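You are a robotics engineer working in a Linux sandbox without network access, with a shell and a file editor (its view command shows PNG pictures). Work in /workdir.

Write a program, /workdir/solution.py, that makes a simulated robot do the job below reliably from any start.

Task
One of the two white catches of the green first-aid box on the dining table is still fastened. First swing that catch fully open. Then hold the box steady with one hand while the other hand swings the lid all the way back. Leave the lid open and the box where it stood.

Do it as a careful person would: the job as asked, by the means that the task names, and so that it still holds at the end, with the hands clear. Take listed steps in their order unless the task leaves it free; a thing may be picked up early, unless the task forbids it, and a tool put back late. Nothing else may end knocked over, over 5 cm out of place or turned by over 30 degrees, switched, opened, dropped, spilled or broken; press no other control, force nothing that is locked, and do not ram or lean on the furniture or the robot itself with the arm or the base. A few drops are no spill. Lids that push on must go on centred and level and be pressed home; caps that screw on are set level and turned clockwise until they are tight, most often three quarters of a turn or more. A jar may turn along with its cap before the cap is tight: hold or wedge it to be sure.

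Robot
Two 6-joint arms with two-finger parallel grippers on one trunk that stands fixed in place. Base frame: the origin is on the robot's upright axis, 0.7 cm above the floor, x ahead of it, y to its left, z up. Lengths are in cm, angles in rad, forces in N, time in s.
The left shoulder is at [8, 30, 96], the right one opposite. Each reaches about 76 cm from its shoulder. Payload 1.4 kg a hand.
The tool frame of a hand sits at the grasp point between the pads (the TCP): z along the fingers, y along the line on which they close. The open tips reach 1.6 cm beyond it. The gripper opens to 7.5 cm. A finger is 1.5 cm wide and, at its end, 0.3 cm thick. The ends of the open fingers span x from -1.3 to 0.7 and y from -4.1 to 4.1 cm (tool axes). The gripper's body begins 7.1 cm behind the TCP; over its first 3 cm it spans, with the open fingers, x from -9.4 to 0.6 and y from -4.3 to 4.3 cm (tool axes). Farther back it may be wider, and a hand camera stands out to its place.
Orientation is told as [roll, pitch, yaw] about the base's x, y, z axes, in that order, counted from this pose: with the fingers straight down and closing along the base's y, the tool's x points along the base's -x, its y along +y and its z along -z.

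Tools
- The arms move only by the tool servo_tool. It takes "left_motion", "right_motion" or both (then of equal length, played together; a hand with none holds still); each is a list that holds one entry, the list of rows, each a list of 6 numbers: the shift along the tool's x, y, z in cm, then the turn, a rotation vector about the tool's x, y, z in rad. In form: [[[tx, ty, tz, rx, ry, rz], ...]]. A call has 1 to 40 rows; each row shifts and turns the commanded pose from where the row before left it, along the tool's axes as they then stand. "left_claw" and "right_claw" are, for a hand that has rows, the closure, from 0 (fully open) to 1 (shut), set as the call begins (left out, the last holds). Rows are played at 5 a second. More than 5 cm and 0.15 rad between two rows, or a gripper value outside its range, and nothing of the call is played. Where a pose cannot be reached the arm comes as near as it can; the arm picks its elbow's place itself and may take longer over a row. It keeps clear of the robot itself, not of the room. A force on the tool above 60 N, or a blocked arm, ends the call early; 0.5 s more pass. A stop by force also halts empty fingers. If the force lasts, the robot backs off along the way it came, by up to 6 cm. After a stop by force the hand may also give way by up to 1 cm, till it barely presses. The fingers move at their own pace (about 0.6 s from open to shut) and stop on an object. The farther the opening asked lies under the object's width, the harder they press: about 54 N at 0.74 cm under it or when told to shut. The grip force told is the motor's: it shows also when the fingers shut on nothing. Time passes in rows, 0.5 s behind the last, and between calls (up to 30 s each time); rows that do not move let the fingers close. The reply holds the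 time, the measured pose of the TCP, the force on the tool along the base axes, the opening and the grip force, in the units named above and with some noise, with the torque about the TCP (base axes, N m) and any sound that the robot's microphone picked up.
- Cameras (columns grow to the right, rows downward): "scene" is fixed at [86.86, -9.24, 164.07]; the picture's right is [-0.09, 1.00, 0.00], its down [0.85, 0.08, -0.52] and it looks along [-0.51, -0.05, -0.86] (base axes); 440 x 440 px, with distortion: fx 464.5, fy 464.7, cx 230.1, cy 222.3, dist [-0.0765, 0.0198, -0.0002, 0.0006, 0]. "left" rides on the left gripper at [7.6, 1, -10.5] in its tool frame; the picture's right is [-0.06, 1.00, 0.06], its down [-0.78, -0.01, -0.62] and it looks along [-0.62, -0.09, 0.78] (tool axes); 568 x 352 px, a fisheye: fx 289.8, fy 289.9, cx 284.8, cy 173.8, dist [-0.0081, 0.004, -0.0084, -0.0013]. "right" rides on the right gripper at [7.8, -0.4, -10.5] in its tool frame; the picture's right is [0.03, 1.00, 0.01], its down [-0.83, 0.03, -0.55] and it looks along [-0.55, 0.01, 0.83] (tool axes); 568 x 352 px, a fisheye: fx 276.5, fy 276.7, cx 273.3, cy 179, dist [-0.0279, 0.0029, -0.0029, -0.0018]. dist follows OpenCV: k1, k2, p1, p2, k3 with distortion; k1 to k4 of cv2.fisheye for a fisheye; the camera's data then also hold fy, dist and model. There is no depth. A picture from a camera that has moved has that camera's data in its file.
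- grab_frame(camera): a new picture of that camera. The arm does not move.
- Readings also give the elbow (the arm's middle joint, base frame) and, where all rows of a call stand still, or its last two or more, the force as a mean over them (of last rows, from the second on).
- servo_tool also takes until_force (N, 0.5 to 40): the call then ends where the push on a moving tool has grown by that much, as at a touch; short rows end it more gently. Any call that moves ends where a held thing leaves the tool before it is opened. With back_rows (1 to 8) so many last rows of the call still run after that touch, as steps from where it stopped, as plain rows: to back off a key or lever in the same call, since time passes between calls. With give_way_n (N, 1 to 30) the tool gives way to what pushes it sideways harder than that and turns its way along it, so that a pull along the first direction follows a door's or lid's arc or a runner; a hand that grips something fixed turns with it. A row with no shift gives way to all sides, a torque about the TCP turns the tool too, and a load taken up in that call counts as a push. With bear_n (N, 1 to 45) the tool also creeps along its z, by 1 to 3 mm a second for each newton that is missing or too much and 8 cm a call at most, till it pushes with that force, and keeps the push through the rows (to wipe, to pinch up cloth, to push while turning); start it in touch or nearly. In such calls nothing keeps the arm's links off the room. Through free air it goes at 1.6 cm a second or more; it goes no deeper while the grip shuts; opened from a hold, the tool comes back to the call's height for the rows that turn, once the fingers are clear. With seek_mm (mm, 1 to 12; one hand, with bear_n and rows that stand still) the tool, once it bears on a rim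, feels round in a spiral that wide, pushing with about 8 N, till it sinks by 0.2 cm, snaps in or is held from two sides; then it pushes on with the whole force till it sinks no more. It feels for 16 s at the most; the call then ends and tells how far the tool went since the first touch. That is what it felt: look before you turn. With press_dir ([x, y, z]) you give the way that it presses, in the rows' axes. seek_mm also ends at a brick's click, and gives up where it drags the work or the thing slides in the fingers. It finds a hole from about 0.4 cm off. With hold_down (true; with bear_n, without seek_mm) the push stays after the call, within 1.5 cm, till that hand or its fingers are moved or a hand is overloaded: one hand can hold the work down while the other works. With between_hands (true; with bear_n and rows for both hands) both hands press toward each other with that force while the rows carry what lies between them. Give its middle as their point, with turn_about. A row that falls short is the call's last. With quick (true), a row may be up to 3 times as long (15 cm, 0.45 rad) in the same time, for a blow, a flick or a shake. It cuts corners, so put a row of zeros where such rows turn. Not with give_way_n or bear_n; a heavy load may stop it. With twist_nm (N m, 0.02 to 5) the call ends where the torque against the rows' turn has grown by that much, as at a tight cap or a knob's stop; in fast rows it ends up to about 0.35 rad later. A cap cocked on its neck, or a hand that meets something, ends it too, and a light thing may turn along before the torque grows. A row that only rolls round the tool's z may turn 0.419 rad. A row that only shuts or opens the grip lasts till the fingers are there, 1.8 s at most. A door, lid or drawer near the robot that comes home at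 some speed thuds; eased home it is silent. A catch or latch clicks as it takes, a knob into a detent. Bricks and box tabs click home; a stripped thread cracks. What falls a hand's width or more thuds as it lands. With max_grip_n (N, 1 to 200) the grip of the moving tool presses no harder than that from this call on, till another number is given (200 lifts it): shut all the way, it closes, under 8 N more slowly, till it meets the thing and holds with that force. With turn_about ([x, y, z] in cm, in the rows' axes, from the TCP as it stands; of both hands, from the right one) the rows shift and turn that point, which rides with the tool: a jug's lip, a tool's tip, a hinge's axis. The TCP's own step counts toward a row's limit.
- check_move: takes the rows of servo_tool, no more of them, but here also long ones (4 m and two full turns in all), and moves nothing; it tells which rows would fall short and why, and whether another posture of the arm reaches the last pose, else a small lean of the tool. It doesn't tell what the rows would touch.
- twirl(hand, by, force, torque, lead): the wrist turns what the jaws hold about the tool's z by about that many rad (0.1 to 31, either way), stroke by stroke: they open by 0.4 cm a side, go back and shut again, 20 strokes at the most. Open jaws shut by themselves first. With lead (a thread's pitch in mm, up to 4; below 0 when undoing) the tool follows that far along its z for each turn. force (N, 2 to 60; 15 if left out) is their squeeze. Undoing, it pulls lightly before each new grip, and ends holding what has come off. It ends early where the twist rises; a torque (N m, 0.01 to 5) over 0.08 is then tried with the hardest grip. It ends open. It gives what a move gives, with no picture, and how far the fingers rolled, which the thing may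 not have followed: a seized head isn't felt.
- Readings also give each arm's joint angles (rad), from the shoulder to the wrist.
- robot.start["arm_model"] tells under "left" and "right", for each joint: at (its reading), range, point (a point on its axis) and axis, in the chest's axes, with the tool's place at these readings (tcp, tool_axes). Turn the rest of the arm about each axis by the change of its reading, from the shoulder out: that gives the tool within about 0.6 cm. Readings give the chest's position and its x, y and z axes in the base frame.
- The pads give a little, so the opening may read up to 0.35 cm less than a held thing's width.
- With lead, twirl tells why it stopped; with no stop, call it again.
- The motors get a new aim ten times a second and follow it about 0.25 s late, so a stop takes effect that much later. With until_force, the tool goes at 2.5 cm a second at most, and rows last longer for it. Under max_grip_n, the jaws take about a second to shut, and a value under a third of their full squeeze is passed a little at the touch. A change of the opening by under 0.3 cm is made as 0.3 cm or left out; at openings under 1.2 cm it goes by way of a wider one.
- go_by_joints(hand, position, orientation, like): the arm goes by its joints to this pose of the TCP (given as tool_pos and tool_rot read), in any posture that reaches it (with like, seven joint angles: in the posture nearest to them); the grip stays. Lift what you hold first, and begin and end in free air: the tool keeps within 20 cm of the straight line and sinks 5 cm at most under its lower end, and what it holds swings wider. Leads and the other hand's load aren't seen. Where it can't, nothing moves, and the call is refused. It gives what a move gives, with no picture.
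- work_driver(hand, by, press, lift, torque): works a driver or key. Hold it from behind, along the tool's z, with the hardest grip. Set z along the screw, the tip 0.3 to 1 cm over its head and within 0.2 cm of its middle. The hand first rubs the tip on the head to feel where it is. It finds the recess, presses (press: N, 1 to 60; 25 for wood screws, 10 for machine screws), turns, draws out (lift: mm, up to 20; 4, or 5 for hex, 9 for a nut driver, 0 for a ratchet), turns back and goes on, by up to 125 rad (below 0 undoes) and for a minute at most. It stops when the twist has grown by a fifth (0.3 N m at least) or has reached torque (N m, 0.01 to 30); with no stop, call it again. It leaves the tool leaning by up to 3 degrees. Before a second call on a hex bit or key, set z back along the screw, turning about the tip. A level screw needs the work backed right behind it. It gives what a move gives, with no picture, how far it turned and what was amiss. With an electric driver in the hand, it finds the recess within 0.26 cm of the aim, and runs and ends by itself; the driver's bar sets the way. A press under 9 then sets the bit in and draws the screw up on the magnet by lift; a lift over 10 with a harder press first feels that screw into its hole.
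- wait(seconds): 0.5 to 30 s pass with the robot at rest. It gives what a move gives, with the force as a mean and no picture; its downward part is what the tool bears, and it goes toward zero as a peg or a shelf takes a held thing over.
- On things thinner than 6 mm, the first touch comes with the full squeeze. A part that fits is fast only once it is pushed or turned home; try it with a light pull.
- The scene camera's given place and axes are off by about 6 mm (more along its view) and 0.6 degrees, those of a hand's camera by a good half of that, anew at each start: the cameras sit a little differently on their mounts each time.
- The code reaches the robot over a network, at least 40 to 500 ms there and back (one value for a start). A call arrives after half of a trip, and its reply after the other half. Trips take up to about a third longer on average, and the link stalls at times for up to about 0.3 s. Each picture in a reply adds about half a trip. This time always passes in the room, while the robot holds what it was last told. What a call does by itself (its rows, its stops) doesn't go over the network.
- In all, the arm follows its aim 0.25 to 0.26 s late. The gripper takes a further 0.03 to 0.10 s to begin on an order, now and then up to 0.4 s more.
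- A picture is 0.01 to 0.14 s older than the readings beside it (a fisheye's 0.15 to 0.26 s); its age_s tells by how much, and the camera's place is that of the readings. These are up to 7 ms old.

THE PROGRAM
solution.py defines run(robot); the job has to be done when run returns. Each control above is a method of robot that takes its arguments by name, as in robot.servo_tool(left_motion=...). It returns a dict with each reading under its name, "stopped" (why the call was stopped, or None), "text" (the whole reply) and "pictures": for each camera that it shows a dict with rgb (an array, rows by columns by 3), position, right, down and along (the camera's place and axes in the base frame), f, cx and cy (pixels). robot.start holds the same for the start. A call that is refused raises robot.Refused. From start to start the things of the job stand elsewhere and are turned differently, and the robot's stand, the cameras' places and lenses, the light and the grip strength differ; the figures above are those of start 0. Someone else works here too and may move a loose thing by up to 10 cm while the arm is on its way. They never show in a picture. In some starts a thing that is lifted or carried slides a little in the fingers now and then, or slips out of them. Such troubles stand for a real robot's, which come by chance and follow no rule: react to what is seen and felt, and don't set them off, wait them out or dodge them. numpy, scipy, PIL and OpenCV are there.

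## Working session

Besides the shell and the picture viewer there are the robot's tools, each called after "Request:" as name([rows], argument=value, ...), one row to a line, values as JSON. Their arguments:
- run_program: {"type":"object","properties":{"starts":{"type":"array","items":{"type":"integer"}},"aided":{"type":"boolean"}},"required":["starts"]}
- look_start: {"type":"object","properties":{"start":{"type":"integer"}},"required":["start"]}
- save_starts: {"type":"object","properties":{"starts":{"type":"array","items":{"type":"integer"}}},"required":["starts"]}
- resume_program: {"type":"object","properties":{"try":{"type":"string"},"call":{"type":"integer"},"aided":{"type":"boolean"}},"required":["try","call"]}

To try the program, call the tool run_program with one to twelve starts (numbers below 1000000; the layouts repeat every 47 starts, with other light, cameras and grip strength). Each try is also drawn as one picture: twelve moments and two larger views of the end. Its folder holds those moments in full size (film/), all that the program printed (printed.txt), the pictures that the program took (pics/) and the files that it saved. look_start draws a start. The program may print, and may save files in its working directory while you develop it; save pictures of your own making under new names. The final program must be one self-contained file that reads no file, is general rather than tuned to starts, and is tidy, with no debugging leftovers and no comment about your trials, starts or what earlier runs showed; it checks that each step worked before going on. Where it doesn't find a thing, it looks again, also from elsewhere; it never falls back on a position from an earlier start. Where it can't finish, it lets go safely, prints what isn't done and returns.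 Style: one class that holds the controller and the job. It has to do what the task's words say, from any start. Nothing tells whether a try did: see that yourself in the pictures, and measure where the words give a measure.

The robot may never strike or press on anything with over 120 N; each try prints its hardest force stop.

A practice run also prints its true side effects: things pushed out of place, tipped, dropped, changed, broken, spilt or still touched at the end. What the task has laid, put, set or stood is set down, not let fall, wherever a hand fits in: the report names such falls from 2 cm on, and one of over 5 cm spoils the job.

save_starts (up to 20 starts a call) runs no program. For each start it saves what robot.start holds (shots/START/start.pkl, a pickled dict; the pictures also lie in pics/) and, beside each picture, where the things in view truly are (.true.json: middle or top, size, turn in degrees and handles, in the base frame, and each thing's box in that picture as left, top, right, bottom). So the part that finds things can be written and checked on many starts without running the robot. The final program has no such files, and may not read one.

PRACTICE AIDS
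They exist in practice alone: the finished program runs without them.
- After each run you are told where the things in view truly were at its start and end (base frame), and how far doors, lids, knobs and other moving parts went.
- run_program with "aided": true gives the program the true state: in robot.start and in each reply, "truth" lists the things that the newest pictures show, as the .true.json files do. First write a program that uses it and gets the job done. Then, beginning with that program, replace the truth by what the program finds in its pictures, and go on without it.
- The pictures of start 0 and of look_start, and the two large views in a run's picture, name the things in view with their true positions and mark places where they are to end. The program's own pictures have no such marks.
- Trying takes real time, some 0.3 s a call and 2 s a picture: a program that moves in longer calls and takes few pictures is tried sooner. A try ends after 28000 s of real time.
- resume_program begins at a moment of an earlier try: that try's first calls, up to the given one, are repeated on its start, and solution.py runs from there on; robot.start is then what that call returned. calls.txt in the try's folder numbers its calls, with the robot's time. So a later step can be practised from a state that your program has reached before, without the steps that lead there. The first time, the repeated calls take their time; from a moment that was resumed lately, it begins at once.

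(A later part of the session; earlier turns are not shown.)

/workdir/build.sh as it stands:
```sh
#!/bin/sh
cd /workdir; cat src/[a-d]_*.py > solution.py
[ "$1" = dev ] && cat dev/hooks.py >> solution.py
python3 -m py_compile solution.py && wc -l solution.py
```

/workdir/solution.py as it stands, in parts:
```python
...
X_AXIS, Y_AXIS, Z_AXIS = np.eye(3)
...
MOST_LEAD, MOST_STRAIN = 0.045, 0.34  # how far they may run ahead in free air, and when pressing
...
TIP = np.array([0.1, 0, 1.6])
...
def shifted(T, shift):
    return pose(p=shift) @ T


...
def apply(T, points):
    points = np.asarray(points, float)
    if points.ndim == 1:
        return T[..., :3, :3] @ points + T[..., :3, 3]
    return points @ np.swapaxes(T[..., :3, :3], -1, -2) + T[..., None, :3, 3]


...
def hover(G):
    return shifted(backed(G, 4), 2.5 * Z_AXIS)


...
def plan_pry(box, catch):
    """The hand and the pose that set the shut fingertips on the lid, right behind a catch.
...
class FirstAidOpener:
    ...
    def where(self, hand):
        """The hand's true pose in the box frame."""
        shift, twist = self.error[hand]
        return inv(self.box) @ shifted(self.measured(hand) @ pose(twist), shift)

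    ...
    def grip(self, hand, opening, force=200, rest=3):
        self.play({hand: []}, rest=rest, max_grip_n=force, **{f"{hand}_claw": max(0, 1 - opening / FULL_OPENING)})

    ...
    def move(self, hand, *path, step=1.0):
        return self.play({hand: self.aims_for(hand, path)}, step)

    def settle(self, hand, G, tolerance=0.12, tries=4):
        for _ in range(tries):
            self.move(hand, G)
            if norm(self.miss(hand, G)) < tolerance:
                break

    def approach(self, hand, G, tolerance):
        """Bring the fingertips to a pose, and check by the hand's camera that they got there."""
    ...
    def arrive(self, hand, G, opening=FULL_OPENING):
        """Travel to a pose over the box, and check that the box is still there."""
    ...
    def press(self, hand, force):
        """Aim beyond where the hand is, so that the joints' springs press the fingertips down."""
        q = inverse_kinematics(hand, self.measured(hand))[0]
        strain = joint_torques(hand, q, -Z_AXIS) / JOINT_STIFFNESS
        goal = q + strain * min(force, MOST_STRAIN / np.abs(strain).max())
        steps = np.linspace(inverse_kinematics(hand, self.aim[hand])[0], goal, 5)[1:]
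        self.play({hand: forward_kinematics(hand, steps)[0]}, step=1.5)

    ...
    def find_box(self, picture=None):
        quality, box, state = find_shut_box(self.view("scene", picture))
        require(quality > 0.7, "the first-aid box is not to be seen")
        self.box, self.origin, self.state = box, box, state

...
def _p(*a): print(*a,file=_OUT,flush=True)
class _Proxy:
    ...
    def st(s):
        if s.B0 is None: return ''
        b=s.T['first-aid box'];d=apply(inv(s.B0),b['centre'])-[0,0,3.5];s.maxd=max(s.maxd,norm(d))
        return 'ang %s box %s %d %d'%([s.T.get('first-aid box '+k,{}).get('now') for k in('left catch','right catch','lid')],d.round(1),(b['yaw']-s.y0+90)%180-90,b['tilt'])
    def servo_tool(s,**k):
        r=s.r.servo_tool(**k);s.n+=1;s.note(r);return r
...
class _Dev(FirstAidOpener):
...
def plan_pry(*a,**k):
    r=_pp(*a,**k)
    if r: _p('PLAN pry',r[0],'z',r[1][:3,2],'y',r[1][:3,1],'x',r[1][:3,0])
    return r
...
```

Request:
run_program(starts=[0,8,18,15,23], aided=true)

```text
start 0: the program ran to its end; ended at 178 s after 90 calls; force stops 0; side effects: none; picture: runs/020_start0/film.png
truly, at the start (base frame, cm): first-aid box left catch middle [39.4, -18.5, 81.8], turned to 0.0 degrees (shut 0.0, open 90.0); first-aid box middle [50.0, -12.9, 77.8], turned -21.0 degrees; first-aid box lid middle [50.0, -13.0, 82.0], turned to -0.0 degrees (shut 0.0, open 100.0); first-aid box right catch middle [53.4, -26.7, 79.0], turned to 90.0 degrees (shut 0.0, open 90.0); saline bottle middle [42.8, -14.5, 77.6], turned -21.0 degrees; saline bottle middle [39.7, -13.3, 77.6], turned -21.0 degrees; bandage roll middle [47.4, -7.3, 77.2]; bandage roll middle [43.1, -5.6, 77.2]; plaster pack middle [56.7, -12.2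, 75.9], turned -18.0 degrees; right charger bay spring contact middle [43.3, 61.0, 83.5], slid to -0.0 (shut 0.0, open 0.3); battery charger middle [42.8, 64.6, 82.8], turned -48.0 degrees; draughts piece middle [78.4, -29.6, 75.9], turned 125.0 degrees; draughts piece middle [79.0, -24.4, 75.9], turned 125.0 degrees; apple middle [76.7, 9.7, 78.9], turned 137.0 degrees
truly, at the end (base frame, cm): first-aid box left catch middle [38.8, -20.7, 79.0], turned to 90.0 degrees (shut 0.0, open 90.0); first-aid box middle [50.4, -12.6, 77.8], turned -21.0 degrees; first-aid box lid middle [54.3, -2.6, 90.0], turned to 100.0 degrees (shut 0.0, open 100.0); first-aid box right catch middle [53.8, -26.4, 79.0], turned to 90.0 degrees (shut 0.0, open 90.0); saline bottle flap middle [43.1, -14.3, 80.7], turned to -0.0 degrees (shut 0.0, open 130.0); saline bottle flap middle [46.2, -15.5, 80.7], turned to -0.0 degrees (shut 0.0, open 130.0); saline bottle flap middle [40.0, -13.1, 80.7], turned to -0.0 degrees (shut 0.0, open 130.0); saline bottle middle [43.2, -14.2, 77.6], turned -21.0 degrees; saline bottle middle [46.3, -15.3, 77.6], turned -21.0 degrees; saline bottle middle [40.1, -13.0, 77.6], turned -21.0 degrees; gauze pack middle [54.5, -18.8, 75.3], turned -23.0 degrees; bandage roll middle [47.8, -7.0, 77.2]; bandage roll middle [43.5, -5.3, 77.2]; plaster pack middle [57.1, -12.0, 75.9], turned -18.0 degrees
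truly, parts that move: first-aid box left catch turns from 0 (shut) to 90 (open) degrees: 0 at the start, 0 to 90 on the way, 90 at the end; first-aid box lid turns from 0 (shut) to 100 (open) degrees: -0 at the start, -0 to 100 on the way, 100 at the end; first-aid box right catch turns from 0 (shut) to 90 (open) degrees: 90 at the start, 90 to 90 on the way, 90 at the end; right charger bay spring contact slides from 0 (shut) to 3 (open) mm: -0 at the start, -0 to -0 on the way, -0 at the end; saline bottle flap turns from 0 (shut) to 130 (open) degrees: -0 at the start, -0 to -0 on the way, -0 at the end; saline bottle flap turns from 0 (shut) to 130 (open) degrees: -0 at the start, -0 to -0 on the way, -0 at the end; saline bottle flap turns from 0 (shut) to 130 (open) degrees: -0 at the start, -0 to -0 on the way, -0 at the end; saline bottle flap turns from 0 (shut) to 130 (open) degrees: -0 at the start, -0 to -0 on the way, -0 at the end
   14 heard: click
pry_catch 17 ang [90.0, 90.0, -0.0] box [0. 0. 0.] 0 0 w 7.5 2.2
take_tab 48 ang [90.0, 90.0, 0.0] box [0.1 0.1 0. ] 0 0 w 7.5 3.98
pinch_wall 75 ang [90.0, 90.0, 15.9] box [ 0.2 -0.2  0. ] 0 0 w 1.72 3.98
END ang [90.0, 90.0, 100.0] box [0.3 0.4 0. ] 0 0 maxd 0.5

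start 8: the program ran to its end; ended at 167 s after 100 calls; force stops 0; side effects: none; picture: runs/020_start8/film.png
truly, at the start (base frame, cm): first-aid box left catch middle [62.7, -4.1, 82.5], turned to 0.0 degrees (shut 0.0, open 90.0); first-aid box middle [54.7, 4.8, 78.5], turned 84.0 degrees; first-aid box lid middle [54.7, 4.8, 82.7], turned to -0.0 degrees (shut 0.0, open 100.0); apple middle [71.7, 25.6, 79.6], turned 174.0 degrees; first-aid box right catch middle [67.1, 11.6, 79.7], turned to 90.0 degrees (shut 0.0, open 90.0); apple middle [72.6, 33.2, 79.6], turned 114.0 degrees; fruit bowl middle [74.3, 29.1, 78.6], turned 114.0 degrees; lemon middle [78.7, 28.7, 79.2], turned -126.0 degrees; draughts piece middle [78.2, -17.7, 76.7], turned 161.0 degrees; draughts piece middle [80.9, -22.2, 76.7], turned 161.0 degrees
truly, at the end (base frame, cm): first-aid box left catch middle [65.4, -4.2, 79.7], turned to 90.0 degrees (shut 0.0, open 90.0); first-aid box middle [54.6, 4.9, 78.5], turned 84.0 degrees; first-aid box lid middle [44.0, 6.0, 90.8], turned to 99.3 degrees (shut 0.0, open 100.0); battery charger middle [35.7, 74.3, 83.5], turned -42.0 degrees; plaster pack middle [52.2, 11.2, 76.7], turned 87.0 degrees; bandage roll middle [49.3, -3.6, 77.9]; apple middle [72.6, 33.2, 79.6], turned 114.0 degrees; gauze pack middle [59.5, 10.4, 76.0], turned 82.0 degrees; apple middle [71.7, 25.6, 79.6], turned 174.0 degrees; saline bottle flap middle [57.7, -5.0, 81.1], turned to -0.0 degrees (shut 0.0, open 130.0); saline bottle middle [57.6, -4.9, 78.1], turned 84.0 degrees; bandage roll middle [49.8, 0.9, 77.9]; fruit bowl middle [74.3, 29.1, 78.6], turned 114.0 degrees
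truly, parts that move: first-aid box left catch turns from 0 (shut) to 90 (open) degrees: 0 at the start, 0 to 90 on the way, 90 at the end; first-aid box lid turns from 0 (shut) to 100 (open) degrees: -0 at the start, -0 to 100 on the way, 99.3 at the end; first-aid box right catch turns from 0 (shut) to 90 (open) degrees: 90 at the start, 90 to 90 on the way, 90 at the end; saline bottle flap turns from 0 (shut) to 130 (open) degrees: -0 at the start, -0 to -0 on the way, -0 at the end; saline bottle flap turns from 0 (shut) to 130 (open) degrees: -0 at the start, -0 to -0 on the way, -0 at the end; saline bottle flap turns from 0 (shut) to 130 (open) degrees: -0 at the start, -0 to -0 on the way, -0 at the end; saline bottle flap turns from 0 (shut) to 130 (open) degrees: -0 at the start, -0 to -0 on the way, -0 at the end; saline bottle flap turns from 0 (shut) to 130 (open) degrees: -0 at the start, -0 to -0 on the way, -0 at the end
pry_catch 25 ang [47.4, 90.0, -0.0] box [-0.  0.  0.] 0 0 w 7.51 2.18
   38 heard: click
take_tab 63 ang [90.0, 90.0, -0.0] box [-0.  0.  0.] 0 0 w 4.03 7.47
pinch_wall 85 ang [90.0, 90.0, 16.2] box [-0.  0.  0.] 0 0 w 4.03 1.78
END ang [90.0, 90.0, 99.3] box [0.1 0.1 0. ] 0 0 maxd 0.3

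start 18: the program ran to its end; ended at 250 s after 188 calls; force stops 0; side effects: none; picture: runs/020_start18/film.png
truly, at the start (base frame, cm): first-aid box left catch middle [67.5, 1.8, 82.3], turned to 0.0 degrees (shut 0.0, open 90.0); first-aid box middle [57.9, -5.3, 78.4], turned 168.0 degrees; first-aid box lid middle [57.9, -5.2, 82.6], turned to -0.0 degrees (shut 0.0, open 100.0); first-aid box right catch middle [52.4, 7.8, 79.5], turned to 90.0 degrees (shut 0.0, open 90.0); plaster pack middle [51.4, -7.0, 76.5], turned 171.0 degrees; right charger bay spring contact middle [50.9, 62.9, 84.1], slid to -0.0 (shut 0.0, open 0.3); battery charger middle [50.6, 66.5, 83.4], turned -50.0 degrees; rechargeable battery middle [39.8, 73.3, 83.0], turned -50.0 degrees
truly, at the end (base frame, cm): first-aid box left catch middle [67.9, 2.8, 82.3], turned to 0.0 degrees (shut 0.0, open 90.0); first-aid box middle [58.5, -4.6, 78.4], turned 170.0 degrees; first-aid box lid middle [58.5, -4.5, 82.6], turned to -0.0 degrees (shut 0.0, open 100.0); first-aid box right catch middle [52.6, 8.3, 79.5], turned to 90.0 degrees (shut 0.0, open 90.0); right charger bay spring contact middle [50.9, 62.9, 84.1], slid to -0.0 (shut 0.0, open 0.3); battery charger middle [50.6, 66.5, 83.4], turned -50.0 degrees; plaster pack middle [52.0, -6.6, 76.5], turned 173.0 degrees; rechargeable battery middle [39.8, 73.3, 83.0], turned -50.0 degrees
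truly, parts that move: first-aid box left catch turns from 0 (shut) to 90 (open) degrees: 0 at the start, 0 to 0 on the way, 0 at the end; first-aid box lid turns from 0 (shut) to 100 (open) degrees: -0 at the start, -0 to -0 on the way, -0 at the end; first-aid box right catch turns from 0 (shut) to 90 (open) degrees: 90 at the start, 90 to 90 on the way, 90 at the end; right charger bay spring contact slides from 0 (shut) to 3 (open) mm: -0 at the start, -0 to -0 on the way, -0 at the end; corn flake dispenser knob turns from 0 (shut) to 360 (open) degrees: -0 at the start, -0 to -0 on the way, -0 at the end
pry_catch 28 ang [0.0, 90.0, -0.0] box [-0.1 -0.1  0. ] 1 0 w 7.49 2.21
pry_catch 67 ang [0.0, 90.0, -0.0] box [-0.2 -0.2  0. ] 1 0 w 7.49 2.21
pry_catch 90 ang [0.0, 90.0, -0.0] box [-0.1 -0.3  0. ] 1 0 w 7.49 2.21
pry_catch 121 ang [0.0, 90.0, -0.0] box [-0.2 -0.5  0. ] 1 0 w 7.49 2.21
pry_catch 151 ang [0.0, 90.0, -0.0] box [-0.4 -0.6  0. ] 2 0 w 7.49 2.21
pry_catch 184 ang [0.0, 90.0, -0.0] box [-0.4 -0.8  0. ] 2 0 w 7.49 2.21
EXC RuntimeError('catch')
END ang [0.0, 90.0, -0.0] box [-0.4 -0.8  0. ] 2 0 maxd 0.9

start 15: the program ran to its end; ended at 157 s after 90 calls; force stops 0; side effects: first aid was pushed out of place; picture: runs/020_start15/film.png
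truly, at the start (base frame, cm): first-aid box left catch middle [56.8, 17.0, 83.2], turned to 0.0 degrees (shut 0.0, open 90.0); first-aid box middle [47.0, 10.0, 79.2], turned 167.0 degrees; first-aid box lid middle [47.0, 10.1, 83.4], turned to -0.0 degrees (shut 0.0, open 100.0); first-aid box right catch middle [41.8, 23.2, 80.4], turned to 90.0 degrees (shut 0.0, open 90.0); gauze pack middle [42.1, 15.6, 76.7], turned 165.0 degrees; plaster pack middle [40.5, 8.4, 77.4], turned 170.0 degrees; apple middle [74.8, 25.2, 80.3], turned 142.0 degrees; fruit bowl middle [78.9, 26.9, 79.3], turned 82.0 degrees; apple middle [79.5, 31.2, 80.3], turned 82.0 degrees; lemon middle [82.4, 24.2, 79.9], turned -158.0 degrees
truly, at the end (base frame, cm): first-aid box left catch middle [45.9, 15.0, 80.4], turned to 90.0 degrees (shut 0.0, open 90.0); first-aid box middle [43.2, 1.1, 79.2], turned -156.0 degrees; first-aid box lid middle [47.5, -8.8, 91.4], turned to 100.0 degrees (shut 0.0, open 100.0); first-aid box right catch middle [31.2, 8.6, 80.4], turned to 90.0 degrees (shut 0.0, open 90.0); saline bottle flap middle [44.2, 6.1, 82.1], turned to -0.0 degrees (shut 0.0, open 130.0); saline bottle middle [44.3, 6.0, 79.0], turned -157.0 degrees; battery charger middle [42.9, 76.1, 84.2], turned -47.0 degrees; plaster pack middle [38.8, -4.0, 77.4], turned -154.0 degrees; gauze pack middle [36.0, 2.8, 76.7], turned -159.0 degrees; bandage roll middle [49.0, -1.1, 78.6]; rechargeable battery middle [31.7, 82.2, 83.8], turned -47.0 degrees; apple middle [74.8, 25.2, 80.3], turned 142.0 degrees
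truly, parts that move: first-aid box left catch turns from 0 (shut) to 90 (open) degrees: 0 at the start, 0 to 90 on the way, 90 at the end; first-aid box lid turns from 0 (shut) to 100 (open) degrees: -0 at the start, -0 to 100 on the way, 100 at the end; first-aid box right catch turns from 0 (shut) to 90 (open) degrees: 90 at the start, 90 to 90 on the way, 90 at the end; saline bottle flap turns from 0 (shut) to 130 (open) degrees: -0 at the start, -0 to -0 on the way, -0 at the end; saline bottle flap turns from 0 (shut) to 130 (open) degrees: -0 at the start, -0 to -0 on the way, -0 at the end; saline bottle flap turns from 0 (shut) to 130 (open) degrees: -0 at the start, -0 to -0 on the way, -0 at the end; saline bottle flap turns from 0 (shut) to 130 (open) degrees: -0 at the start, -0 to -0 on the way, -0 at the end; saline bottle flap turns from 0 (shut) to 130 (open) degrees: -0 at the start, -0 to -0 on the way, -0 at the end
pry_catch 18 ang [38.9, 90.0, -0.0] box [ 0. -0.  0.] 0 0 w 2.2 7.51
   27 heard: click
take_tab 47 ang [90.0, 90.0, 0.3] box [-0.1  0.1  0. ] 0 0 w 1.62 7.51
   48 right hand out of reach, approached as far as the arm can: row 26 (row 26: the arm would meet the other arm; short by 2.0 cm and 0.035 rad)
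pinch_wall 75 ang [90.0, 90.0, 22.5] box [-0.6 -0.   0. ] 1 0 w 1.42 1.69
END ang [90.0, 90.0, 100.0] box [1.8 9.5 0. ] 37 0 maxd 9.7

start 23: the program ran to its end; ended at 180 s after 105 calls; force stops 0; side effects: none; picture: runs/020_start23/film.png
truly, at the start (base frame, cm): first-aid box left catch middle [54.3, -9.4, 81.6], turned to 0.0 degrees (shut 0.0, open 90.0); first-aid box middle [54.3, 2.6, 77.6], turned 42.0 degrees; first-aid box lid middle [54.4, 2.5, 81.9], turned to -0.0 degrees (shut 0.0, open 100.0); plaster pack middle [56.8, 8.8, 75.9], turned 45.0 degrees; bandage roll middle [44.7, -0.1, 77.1]; apple middle [69.4, 20.3, 78.7], turned 168.0 degrees; apple middle [70.9, 27.8, 78.7], turned 108.0 degrees; fruit bowl middle [72.3, 23.6, 77.7], turned 108.0 degrees; lemon middle [76.6, 22.8, 78.3], turned -132.0 degrees; first-aid box right catch middle [68.1, -0.8, 78.8], turned to 90.0 degrees (shut 0.0, open 90.0); draughts piece middle [79.7, -18.1, 75.8], turned 120.0 degrees
truly, at the end (base frame, cm): first-aid box left catch middle [55.9, -11.0, 78.8], turned to 90.0 degrees (shut 0.0, open 90.0); first-aid box middle [54.0, 3.0, 77.6], turned 42.0 degrees; first-aid box lid middle [46.8, 10.9, 89.9], turned to 100.0 degrees (shut 0.0, open 100.0); saline bottle flap middle [49.8, -6.5, 80.2], turned to -0.0 degrees (shut 0.0, open 130.0); saline bottle middle [49.7, -6.4, 77.2], turned 42.0 degrees; saline bottle flap middle [52.2, -4.3, 80.2], turned to -0.0 degrees (shut 0.0, open 130.0); battery charger middle [44.6, 76.6, 82.6], turned -48.0 degrees; apple middle [70.9, 27.8, 78.7], turned 108.0 degrees; plaster pack middle [56.5, 9.2, 75.9], turned 45.0 degrees; saline bottle middle [52.1, -4.2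, 77.2], turned 42.0 degrees; bandage roll middle [47.8, 3.2, 77.1]; apple middle [69.4, 20.3, 78.7], turned 168.0 degrees; bandage roll middle [44.4, 0.1, 77.1]; saline bottle flap middle [54.7, -2.1, 80.2], turned to -0.0 degrees (shut 0.0, open 130.0)
truly, parts that move: first-aid box left catch turns from 0 (shut) to 90 (open) degrees: 0 at the start, 0 to 90 on the way, 90 at the end; first-aid box lid turns from 0 (shut) to 100 (open) degrees: -0 at the start, -0 to 100 on the way, 100 at the end; first-aid box right catch turns from 0 (shut) to 90 (open) degrees: 90 at the start, 90 to 90 on the way, 90 at the end; saline bottle flap turns from 0 (shut) to 130 (open) degrees: -0 at the start, -0 to -0 on the way, -0 at the end; saline bottle flap turns from 0 (shut) to 130 (open) degrees: -0 at the start, -0 to -0 on the way, -0 at the end; saline bottle flap turns from 0 (shut) to 130 (open) degrees: -0 at the start, -0 to -0 on the way, -0 at the end; saline bottle flap turns from 0 (shut) to 130 (open) degrees: -0 at the start, -0 to -0 on the way, -0 at the end; saline bottle flap turns from 0 (shut) to 130 (open) degrees: -0 at the start, -0 to -0 on the way, -0 at the end
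pry_catch 24 ang [28.8, 90.0, -0.0] box [0. 0. 0.] 0 0 w 7.5 2.2
   35 heard: click
take_tab 65 ang [90.0, 90.0, 0.0] box [0. 0. 0.] -1 0 w 4.05 7.5
pinch_wall 90 ang [90.0, 90.0, 15.2] box [0.1 0.1 0. ] 0 0 w 4.05 1.73
END ang [90.0, 90.0, 100.0] box [0.  0.5 0. ] 0 0 maxd 0.5
```

```bash
cd /workdir && dev/L 020_start15 47 50; dev/L 020_start15 60 | grep -v PLAN; echo; dev/L 020_start18 0 31; dev/L 020_start18 110 121
```

```text
PLAN pry left z [-0.45 -0.2 -0.87] y [-0.1 -0.96 0.28] x [0.89 -0.21 -0.41]
PLAN lid left w 1.1307965142456857 z [-0.31 0.85 -0.42] x [0.94 0.34 0.] spin [21.76 12.56 19.68] tip [0.14 -8.91 7.49] hold [12. -2. 5.85] z [-0.7 -0.17 -0.7] crack 19
 47 68.3 l [0.13 -8.78 7.66] dq [0 9 -1 9 22 -6] F [0 2 2] w 1.62 14N lid[0.3] box [-0.1 0.1 0.] 0 0
brace_box right
 48 74.1 r [14.14 -0.63 13.25] dq [0 0 0 0 0 0] F [1 1 2] w 7.51 0N lid[0.4] box [-0.1 0.1 0.] 0 0 right hand out of reach, approached as far as the arm can: row 26 (row 26: the arm would meet the other arm; short by 2.0 cm and 0.035 rad)
 TRK 13 True 0.91 [-0.09 0.12] -0.6 lid 0.1
 LOC 14 r 0.91 156 tip [14.46 -1.35 13.59] jump [0.29 -0.6 0.35] err [-0.2 0.7 0.3] [1.4 0.3 0.2] [90. 90. 0.1]
 60 91.9 l [0.09 -7.53 13.55] dq [1 -17 7 0 23 6] F [5 2 0] w 1.51 9N lid[20.6] box [-0.3 0. 0.] 0 0
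 60 91.9 r [12.63 -2.63 5.98] dq [-8 0 -27 22 -15 2] F [-1 -2 0] w 0.0 44N lid[20.6] box [-0.3 0. 0.] 0 0
 TRK 18 True 0.95 [-0.21 0.07] -0.5 lid 19.9
 62 93.7 l [0.07 -7.49 14.05] dq [5 -14 8 3 20 3] F [4 2 1] w 1.42 9N lid[22.4] box [-0.3 0. 0.] 0 0
 62 93.7 r [12.7 -2.66 5.98] dq [-7 0 -26 21 -11 6] F [-3 0 0] w 0.0 44N lid[22.4] box [-0.3 0. 0.] 0 0
 TRK 19 True 0.95 [-0.23 0.1] -0.5 lid 21.9
pinch_wall right
 64 95.2 r [13.46 -0.91 5.95] dq [6 -25 -19 34 0 25] F [2 3 -2] w 0.0 44N lid[22.4] box [-0.3 0. 0.] 0 0
 65 96.9 r [13.66 -0.75 5.75] dq [5 -23 -25 30 10 22] F [0 -3 0] w 2.59 0N lid[22.4] box [-0.6 -0. 0.] 1 0
 LOC 20 r 0.92 120 tip [13.97 -0.82 5.95] jump [0.32 -0.08 0.2] err [-0.6 0.8 0.5] [1.4 0.3 1.] [90. 90. 23.1]
 67 98.7 r [11.76 -2.57 6.19] dq [-2 15 -32 30 -11 7] F [-2 -3 2] w 2.59 0N lid[22.4] box [-0.6 -0. 0.] 1 0
 68 99.7 r [11.93 -2.16 5.78] dq [-1 10 -31 40 -17 18] F [1 2 0] w 2.59 0N lid[22.4] box [-0.6 -0. 0.] 1 0
 69 100.7 r [12.03 -1.68 5.63] dq [-2 -12 -26 28 -18 18] F [0 1 -1] w 2.59 0N lid[22.4] box [-0.6 -0. 0.] 1 0
 70 101.9 r [11.99 -2.58 5.68] dq [-2 -17 -26 25 -15 14] F [-2 -3 -1] w 2.59 0N lid[22.4] box [-0.6 -0. 0.] 1 0
 LOC 21 r 0.91 106 tip [12.01 -2.43 5.69] jump [0.03 0.15 0.01] err [-0.7 0.7 0.5] [1.5 -0. 0.7] [90. 90. 23.1]
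 72 103.3 r [11.99 -1.98 5.78] dq [-2 10 -30 29 -2 18] F [-2 -7 0] w 2.59 0N lid[22.4] box [-0.6 -0. 0.] 1 0
 LOC 22 r 0.92 108 tip [12.05 -2.08 5.8] jump [0.06 -0.09 0.01] err [-0.7 0.8 0.5] [1.5 0. 0.7] [90. 90. 23.1]
 74 105.4 r [12.1 -2.12 5.78] dq [-3 11 -32 32 -2 12] F [-1 -4 2] w 1.69 14N lid[22.5] box [-0.6 -0. 0.] 1 0
 75 106.6 r [12.1 -2.12 5.78] dq [-3 10 -28 29 -3 9] F [-1 -4 1] w 1.69 14N lid[22.5] box [-0.6 -0. 0.] 1 0
carry_lid left 1.7802358370342162
 76 115.5 l [-0.12 -2.98 20.62] dq [1 -4 -6 16 40 4] F [1 0 0] w 0.67 10N lid[50.6] box [-0.7 -0.4 0.] 3 0
 TRK 23 True 0.94 [-0.72 -0.32] 2.5 lid 50.6
 78 124.2 l [0.08 3.75 24.18] dq [7 6 -7 33 18 9] F [-2 2 -4] w 0.67 10N lid[72.9] box [-0.7 -0.5 0.] 3 0
 TRK 24 True 0.94 [-0.67 -0.43] 3.1 lid 73.2
 80 132.8 l [0.65 10.89 24.85] dq [18 17 -21 54 5 15] F [-2 4 -3] w 0.58 10N lid[94.1] box [-0.5 -0.1 0.1] 2 0
 TRK 25 True 0.95 [-0.41 -0.07] 1.3 lid 94.9
 82 136.3 l [0.26 12.72 24.46] dq [22 10 -8 39 -5 20] F [0 6 -3] w 0.59 10N lid[100.0] box [-0.4 0.1 0.] 1 0
 TRK 26 True 0.93 [-0.37 0.2] 0.3 lid 100.0
withdraw left
 84 137.9 l [0.71 12.55 24.29] dq [8 8 -4 12 -7 12] F [-2 3 -1] w 2.2 0N lid[100.0] box [-0.4 0.1 0.] 1 0
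 85 140.3 l [3.47 13.12 29.83] dq [8 23 -27 17 9 9] F [-6 10 -7] w 2.2 0N lid[100.0] box [-0.4 0. 0.] 1 0
 86 145.3 l [18.34 -25.98 17.75] dq [5 -23 19 -2 -6 4] F [2 0 0] w 2.2 0N lid[100.0] box [-0.4 0. 0.] 1 0
withdraw right
 87 147.2 r [12.45 -2.39 5.83] dq [-8 11 -31 27 -8 3] F [0 3 -1] w 3.24 0N lid[100.0] box [-0.4 0. 0.] 1 0
 88 149.6 r [15.24 -1.11 10.19] dq [1 -21 -28 27 -4 14] F [0 0 -2] w 3.24 0N lid[100.0] box [-0.4 0. 0.] 1 0
 89 156.9 r [2.65 50.06 18.6] dq [-10 7 4 -2 -19 -6] F [-4 2 -2] w 3.24 0N lid[100.0] box [1.8 9.5 0.] 37 0
 TRK 27 False 0.05 [-0.37 0.2] 0.3 lid 100.0

find_box
PLAN pry right z [-0.68 -0.31 -0.66] y [0.1 -0.93 0.34] x [0.73 -0.17 -0.66]
 1 6.6 r [-5.6 -5.95 14.33] dq [6 9 0 -19 8 5] F [-7 -5 0] w 7.49 0N ang [0.0] 
 TRK 1 True 0.95 [0.01 0.01] 0.0 lid 0.0
 LOC 2 r 0.93 157 tip [-4.46 -6.39 13.88] jump [1.15 -0.44 -0.45] err [-1.1 0.6 -0.5] [-1.7 -3. -1.9] 
 4 8.6 r [-4.63 -6.55 14.12] dq [5 12 -3 -4 6 4] F [-3 -2 1] w 0.0 46N ang [0.0] 
pry_catch right 14
 5 10.6 r [-8.26 -6.91 10.23] dq [-4 25 -28 13 -8 2] F [-8 -3 0] w 0.0 45N ang [0.0] 
 LOC 3 r 0.92 120 tip [-8.54 -7.09 9.86] jump [-0.28 -0.18 -0.37] err [-0.8 0.8 -0.9] [-1.7 -2.8 -2.1] 
 7 11.7 r [-8.44 -7.46 9.2] dq [1 11 -1 -1 -1 0] F [-8 -5 -1] w 0.0 45N ang [0.0] 
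 LOC 4 r 0.91 117 tip [-8.75 -7.16 9.14] jump [-0.3 0.29 -0.07] err [-0.6 0.4 -0.9] [-1.4 -2.8 -1.9] 
 9 13.1 r [-8.63 -7.47 8.99] dq [3 -20 14 8 -5 -3] F [5 2 0] w 0.0 45N ang [0.0] 
 10 14.1 r [-8.35 -7.38 8.99] dq [4 -20 7 15 -2 3] F [7 3 -1] w 0.0 45N ang [0.0] 
 11 15.1 r [-8.21 -7.39 9.33] dq [2 -16 -10 7 2 3] F [3 0 -2] w 0.0 44N ang [0.0] 
 12 16.3 r [-8.57 -7.38 9.63] dq [-1 4 -9 -1 -5 -5] F [-1 -1 1] w 0.0 45N ang [0.0] 
 LOC 5 r 0.86 119 tip [-8.34 -7.6 9.64] jump [0.23 -0.23 0.01] err [-0.7 0.7 -0.9] [-1.5 -2.8 -2.] 
 14 17.8 r [-8.33 -7.47 9.53] dq [-4 14 -4 0 -4 -4] F [5 2 1] w 0.0 45N ang [0.0] 
 15 18.8 r [-8.5 -7.36 9.39] dq [-2 14 5 -4 0 0] F [1 1 1] w 0.0 44N ang [0.0] 
 16 19.8 r [-8.26 -7.36 8.96] dq [2 9 10 -4 5 3] F [-5 -3 1] w 0.0 45N ang [0.0] 
 17 21.0 r [-8.37 -7.31 8.99] dq [0 -4 0 1 3 3] F [-5 -2 -1] w 0.0 45N ang [0.0] 
 LOC 6 r 0.91 117 tip [-8.36 -7.3 8.98] jump [0.01 0.01 -0.01] err [-0.7 0.7 -0.9] [-1.5 -2.8 -2.] 
 19 22.1 r [-8.62 -7.81 9.57] dq [2 3 20 -15 0 5] F [-8 -4 1] w 0.0 45N ang [0.0] 
 20 23.1 r [-8.63 -7.72 9.01] dq [1 -12 22 -1 -3 5] F [13 6 0] w 0.0 45N ang [0.0] 
 21 24.1 r [-8.51 -7.69 8.9] dq [3 -6 0 32 5 2] F [1 0 0] w 0.0 45N ang [0.0] 
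 22 25.7 r [-8.65 -7.63 8.67] dq [1 31 36 82 0 -8] F [5 2 6] w 0.0 44N ang [0.0] 
 23 27.3 r [-8.7 -7.62 8.48] dq [0 66 45 143 -4 -13] F [4 2 9] w 0.0 45N ang [0.0] 
 24 29.7 r [-8.79 -7.45 8.16] dq [1 103 93 220 -6 -21] F [2 0 13] w 0.0 45N ang [0.0] 
 25 31.1 r [-9.19 -7.11 8.59] dq [5 107 97 220 -17 -15] F [-3 -3 14] w 2.18 0N ang [0.0] box [-0.1 -0.1 0.] 1 0
 26 33.5 r [-9.47 -7.19 9.1] dq [0 51 30 103 -6 -8] F [-4 -2 6] w 2.18 0N ang [0.0] box [-0.1 -0.1 0.] 1 0
 27 36.0 r [-9.56 -7.38 9.7] dq [-1 2 10 -4 -1 -2] F [8 4 0] w 2.21 0N ang [0.0] box [-0.1 -0.1 0.] 1 0
 28 38.7 r [-5.69 -6.21 13.48] dq [6 -15 3 11 0 3] F [15 7 0] w 2.21 0N ang [0.0] box [-0.1 -0.1 0.] 1 0
 29 40.2 r [-5.41 -6.18 13.28] dq [3 -14 1 1 -3 1] F [6 2 -1] w 7.49 0N ang [0.0] box [-0.1 -0.1 0.] 1 0
 LOC 7 r 0.93 152 tip [-5.12 -5.9 13.56] jump [0.29 0.28 0.28] err [-1.1 0.5 -0.7] [-1.4 -3.1 -1.7] 
 31 42.2 r [-5.06 -5.86 13.49] dq [3 -9 -10 8 -1 1] F [6 2 -1] w 0.0 40N ang [0.0] box [-0.1 -0.1 0.] 1 0
pry_catch right 24
PLAN pry right z [-0.68 -0.31 -0.66] y [0.1 -0.93 0.34] x [0.73 -0.17 -0.66]
 110 138.2 r [-8.22 -7.31 9.23] dq [2 12 -13 11 3 0] F [-7 -4 -1] w 0.0 45N ang [0.0] box [-0.2 -0.4 0.] 1 0
 LOC 22 r 0.89 120 tip [-8.23 -7.36 9.21] jump [-0.01 -0.06 -0.01] err [-0.8 0.1 -0.9] [-0.9 -3.1 -1.4] 
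 112 139.5 r [-8.65 -7.63 9.09] dq [4 15 -20 12 0 0] F [-1 -1 0] w 0.0 45N ang [0.0] box [-0.2 -0.4 0.] 1 0
 113 140.4 r [-8.39 -7.67 9.13] dq [2 14 -13 7 -7 -9] F [-5 -2 1] w 0.0 45N ang [0.0] box [-0.2 -0.4 0.] 1 0
 114 141.4 r [-8.7 -7.68 8.9] dq [0 7 8 13 -7 -7] F [6 2 2] w 0.0 44N ang [0.0] box [-0.2 -0.4 0.] 1 0
 115 143.2 r [-8.59 -7.52 8.68] dq [0 55 -7 103 -1 -9] F [-11 -6 5] w 0.0 45N ang [0.0] box [-0.2 -0.4 0.] 1 0
 116 146.3 r [-8.36 -7.07 7.61] dq [2 161 94 334 -3 -34] F [4 1 19] w 0.0 45N ang [0.0] box [-0.2 -0.4 0.] 1 0
 117 147.9 r [-8.51 -6.99 7.52] dq [1 171 102 348 -1 -35] F [0 0 20] w 0.0 44N ang [0.0] box [-0.2 -0.4 0.] 1 0
 118 149.3 r [-9.04 -6.58 7.95] dq [5 173 109 349 -22 -28] F [1 0 20] w 2.14 0N ang [0.0] box [-0.2 -0.5 0.] 1 0
 119 150.9 r [-9.36 -6.45 8.] dq [0 162 92 340 -17 -23] F [3 2 18] w 2.14 0N ang [0.0] box [-0.2 -0.5 0.] 1 0
 120 154.9 r [-9.88 -6.79 9.34] dq [0 9 10 13 -2 -3] F [6 4 2] w 2.21 0N ang [0.0] box [-0.2 -0.5 0.] 1 0
 121 157.7 r [-5.28 -6. 12.79] dq [4 -19 -2 3 -3 0] F [5 2 -1] w 2.21 0N ang [0.0] box [-0.2 -0.5 0.] 1 0
```

```bash
cd /workdir && cat > dev/x1.py <<'E'

def _job(s):
    global MOST_STRAIN
    s.find_box(s.reading["pictures"]["scene"])
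    hand,G=plan_pry(s.box,0)
    s.arrive(hand,hover(G));s.grip(hand,0)
    def down():
        s.approach(hand, shifted(G, [0, 0.7, 1.2]), 0.4)
        s.approach(hand, shifted(G, [0, 0.25, 0.35]), 0.3)
        s.settle(hand, shifted(G, [0, 0.03, 0.05]), tries=3)
    down();MOST_STRAIN=0.7
    try:
        for p in (5,12,18,21,23,25,27,29,31,33,35): s.press(hand,p)
        s.grip(hand,2.2);print('A',s.robot.st())
        for p in (20,8,0): s.press(hand,p)
        return
    except RuntimeError as e: print(p,e)
    s.move(hand, shifted(s.where(hand), 1.5 * Z_AXIS))
    down()
    for p in (5,12,19): s.press(hand,p)
    for i in range(4):
        d=(s.aim[hand][:3,:3].T@-Z_AXIS).tolist()
        k={hand+'_claw':0.7} if i==3 else {}
        r=s.reading=s.robot.servo_tool(**{hand+'_motion':[[[0]*6]*5]},bear_n=32,press_dir=d,**k)
        _p(r['text'],apply(s.where(hand),TIP),s.robot.st())
        if r['stopped']: break
_Dev.do_job=_job
E
./build.sh dev; cat dev/x1.py >> solution.py
```

```text
1113 solution.py
```

Request:
run_program(starts=[18], aided=true)

```text
start 18: the program ran to its end; ended at 47 s after 38 calls; force stops 0; side effects: the hand isn't clear of first aid left; picture: runs/021_start18/film.png
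truly, at the start (base frame, cm): first-aid box left catch middle [67.5, 1.8, 82.3], turned to 0.0 degrees (shut 0.0, open 90.0); first-aid box middle [57.9, -5.3, 78.4], turned 168.0 degrees; first-aid box lid middle [57.9, -5.2, 82.6], turned to -0.0 degrees (shut 0.0, open 100.0); first-aid box right catch middle [52.4, 7.8, 79.5], turned to 90.0 degrees (shut 0.0, open 90.0); plaster pack middle [51.4, -7.0, 76.5], turned 171.0 degrees; right charger bay spring contact middle [50.9, 62.9, 84.1], slid to -0.0 (shut 0.0, open 0.3); battery charger middle [50.6, 66.5, 83.4], turned -50.0 degrees; rechargeable battery middle [39.8, 73.3, 83.0], turned -50.0 degrees
truly, at the end (base frame, cm): first-aid box left catch middle [67.5, 2.0, 82.3], turned to 0.0 degrees (shut 0.0, open 90.0); first-aid box middle [57.9, -5.2, 78.4], turned 169.0 degrees; first-aid box lid middle [57.9, -5.1, 82.6], turned to -0.0 degrees (shut 0.0, open 100.0); first-aid box right catch middle [52.4, 7.8, 79.5], turned to 90.0 degrees (shut 0.0, open 90.0); apple middle [79.6, 6.8, 79.4], turned 147.0 degrees; plaster pack middle [51.4, -7.0, 76.5], turned 172.0 degrees; fruit bowl middle [83.5, 8.9, 78.5], turned 87.0 degrees; lemon middle [87.2, 6.5, 79.0], turned -153.0 degrees; apple middle [83.8, 13.2, 79.4], turned 87.0 degrees; draughts piece middle [86.3, -26.8, 76.5], turned 118.0 degrees; right charger bay spring contact middle [50.9, 62.9, 84.1], slid to -0.0 (shut 0.0, open 0.3); draughts piece middle [85.2, -31.9, 76.5], turned 118.0 degrees; draughts piece middle [91.4, -27.9, 76.5], turned 118.0 degrees; draughts piece middle [98.8, -18.9, 76.5], turned 118.0 degrees; battery charger middle [50.6, 66.5, 83.4], turned -50.0 degrees; corn flake dispenser knob middle [106.1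, -1.8, 91.4], turned to -0.0 degrees (shut 0.0, open 360.0)
truly, parts that move: first-aid box left catch turns from 0 (shut) to 90 (open) degrees: 0 at the start, 0 to 0 on the way, 0 at the end; first-aid box lid turns from 0 (shut) to 100 (open) degrees: -0 at the start, -0 to -0 on the way, -0 at the end; first-aid box right catch turns from 0 (shut) to 90 (open) degrees: 90 at the start, 90 to 90 on the way, 90 at the end; right charger bay spring contact slides from 0 (shut) to 3 (open) mm: -0 at the start, -0 to -0 on the way, -0 at the end; corn flake dispenser knob turns from 0 (shut) to 360 (open) degrees: -0 at the start, -0 to -0 on the way, -0 at the end
   22 stops so far: 1 stopped in row 5 (right hand): the arm was blocked (hand on something outside); the commanded pose is now the measured one
23 stopped in row 5 (right hand): the arm was blocked (hand on something outside); the commanded pose is now the measured one
   23 stops so far: 1
   24 stops so far: 1
   25 stops so far: 1
   26 stops so far: 1
   27 stops so far: 1
   29 stops so far: 1
   30 stops so far: 1
   31 stops so far: 1
   32 stops so far: 1
   34 stops so far: 1
   35 stops so far: 1
   36 stops so far: 1
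   37 stops so far: 1
EXC RuntimeError('the right hand does not get to its place')
END ang [0.0, 90.0, -0.0] box [ 0.  -0.1  0. ] 1 0 maxd 0.3
```

```bash
cd /workdir && dev/L 021_start18 12 | grep -v -e '^left_' -e '^chest' -e LOC -e right_elbow -e right_tool_rot -e 'joints allow'| tail -60
```

```text
PLAN pry right z [-0.68 -0.31 -0.66] y [0.1 -0.93 0.34] x [0.73 -0.17 -0.66]
 12 17.2 r [-8.4 -7.5 9.78] dq [2 -13 13 -10 -3 -2] F [0 -1 0] w 0.0 45N ang [0.0] 
 13 18.4 r [-8.35 -7.41 9.31] dq [2 -9 7 -6 5 -1] F [-3 -2 -1] w 0.0 45N ang [0.0] 
 15 19.9 r [-8.56 -7.56 9.27] dq [4 7 6 -15 -1 3] F [-14 -8 0] w 0.0 44N ang [0.0] 
 16 20.9 r [-8.52 -7.71 9.24] dq [4 -2 17 -14 -5 -4] F [4 1 1] w 0.0 45N ang [0.0] 
 17 21.9 r [-8.5 -7.7 8.95] dq [4 -7 14 1 -4 -3] F [7 3 0] w 0.0 45N ang [0.0] 
 18 23.5 r [-8.51 -7.52 8.69] dq [1 42 17 87 -1 -6] F [1 0 4] w 0.0 45N ang [0.0] 
 19 25.9 r [-8.48 -7.24 8.28] dq [2 85 86 173 0 -16] F [-4 -2 12] w 0.0 45N ang [0.0] 
 20 28.3 r [-8.55 -7.13 7.93] dq [0 147 84 301 -6 -30] F [-2 -1 17] w 0.0 45N ang [0.0] 
 21 29.9 r [-8.69 -7.02 7.6] dq [0 159 127 331 -11 -34] F [2 1 21] w 0.0 44N ang [0.0] 
 22 32.0 r [-10.15 -7.99 9.12] dq [0 0 0 0 0 0] F [-13 -7 7] w 0.0 45N ang [-0.0] box [-0.2 -0.2 0.] 1 0 stops so far: 1 stopped in row 5 (right hand): the arm was blocked (hand on something outside)
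 23 33.2 r [-9.21 -7.13 9.07] dq [1 -36 54 -88 0 3] F [3 2 -1] w 0.0 45N ang [0.0] box [0. -0.1 0.] 1 0 stops so far: 1
 24 34.6 r [-7.12 -5.85 8.98] dq [0 -33 43 -70 1 8] F [8 5 0] w 0.0 45N ang [0.0] box [0. -0.1 0.] 1 0 stops so far: 1
 25 35.8 r [-7.52 -6.31 9.24] dq [2 -17 25 -86 4 16] F [-4 -2 -1] w 0.0 45N ang [0.0] box [0. -0.1 0.] 1 0 stops so far: 1
 26 36.8 r [-8.28 -6.86 10.49] dq [0 -27 69 -111 3 19] F [-14 -7 0] w 0.0 45N ang [0.0] box [0. -0.1 0.] 1 0 stops so far: 1
 27 37.8 r [-7.72 -6.37 8.98] dq [0 -37 51 -87 4 16] F [0 0 0] w 0.0 45N ang [0.0] box [0. -0.1 0.] 1 0 stops so far: 1
 29 39.0 r [-7.64 -6.31 9.01] dq [-1 -46 51 -90 0 9] F [-1 0 -2] w 0.0 45N ang [0.0] box [0. -0.1 0.] 1 0 stops so far: 1
 30 40.1 r [-7.47 -6.47 9.36] dq [0 -52 64 -107 5 12] F [2 0 -1] w 0.0 45N ang [0.0] box [0. -0.1 0.] 1 0 stops so far: 1
 31 41.1 r [-7.61 -6.15 9.44] dq [-1 -42 48 -100 4 16] F [14 7 -1] w 0.0 45N ang [0.0] box [0. -0.1 0.] 1 0 stops so far: 1
 32 42.1 r [-7.37 -6.39 9.62] dq [0 -33 57 -111 0 17] F [-4 -2 0] w 0.0 45N ang [0.0] box [0. -0.1 0.] 1 0 stops so far: 1
 34 43.4 r [-7.39 -6.21 8.93] dq [2 -25 33 -92 -1 12] F [4 2 0] w 0.0 45N ang [0.0] box [0. -0.1 0.] 1 0 stops so far: 1
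 35 44.8 r [-8.16 -6.91 10.99] dq [2 -37 68 -119 7 11] F [-5 -2 0] w 0.0 45N ang [0.0] box [0. -0.1 0.] 1 0 stops so far: 1
 36 45.9 r [-7.52 -6.27 9.] dq [4 -42 46 -94 11 10] F [10 4 0] w 0.0 45N ang [0.0] box [0. -0.1 0.] 1 0 stops so far: 1
 37 47.0 r [-7.53 -6.26 9.33] dq [5 -48 60 -108 16 15] F [-3 -2 -1] w 0.0 45N ang [0.0] box [0. -0.1 0.] 1 0 stops so far: 1
```

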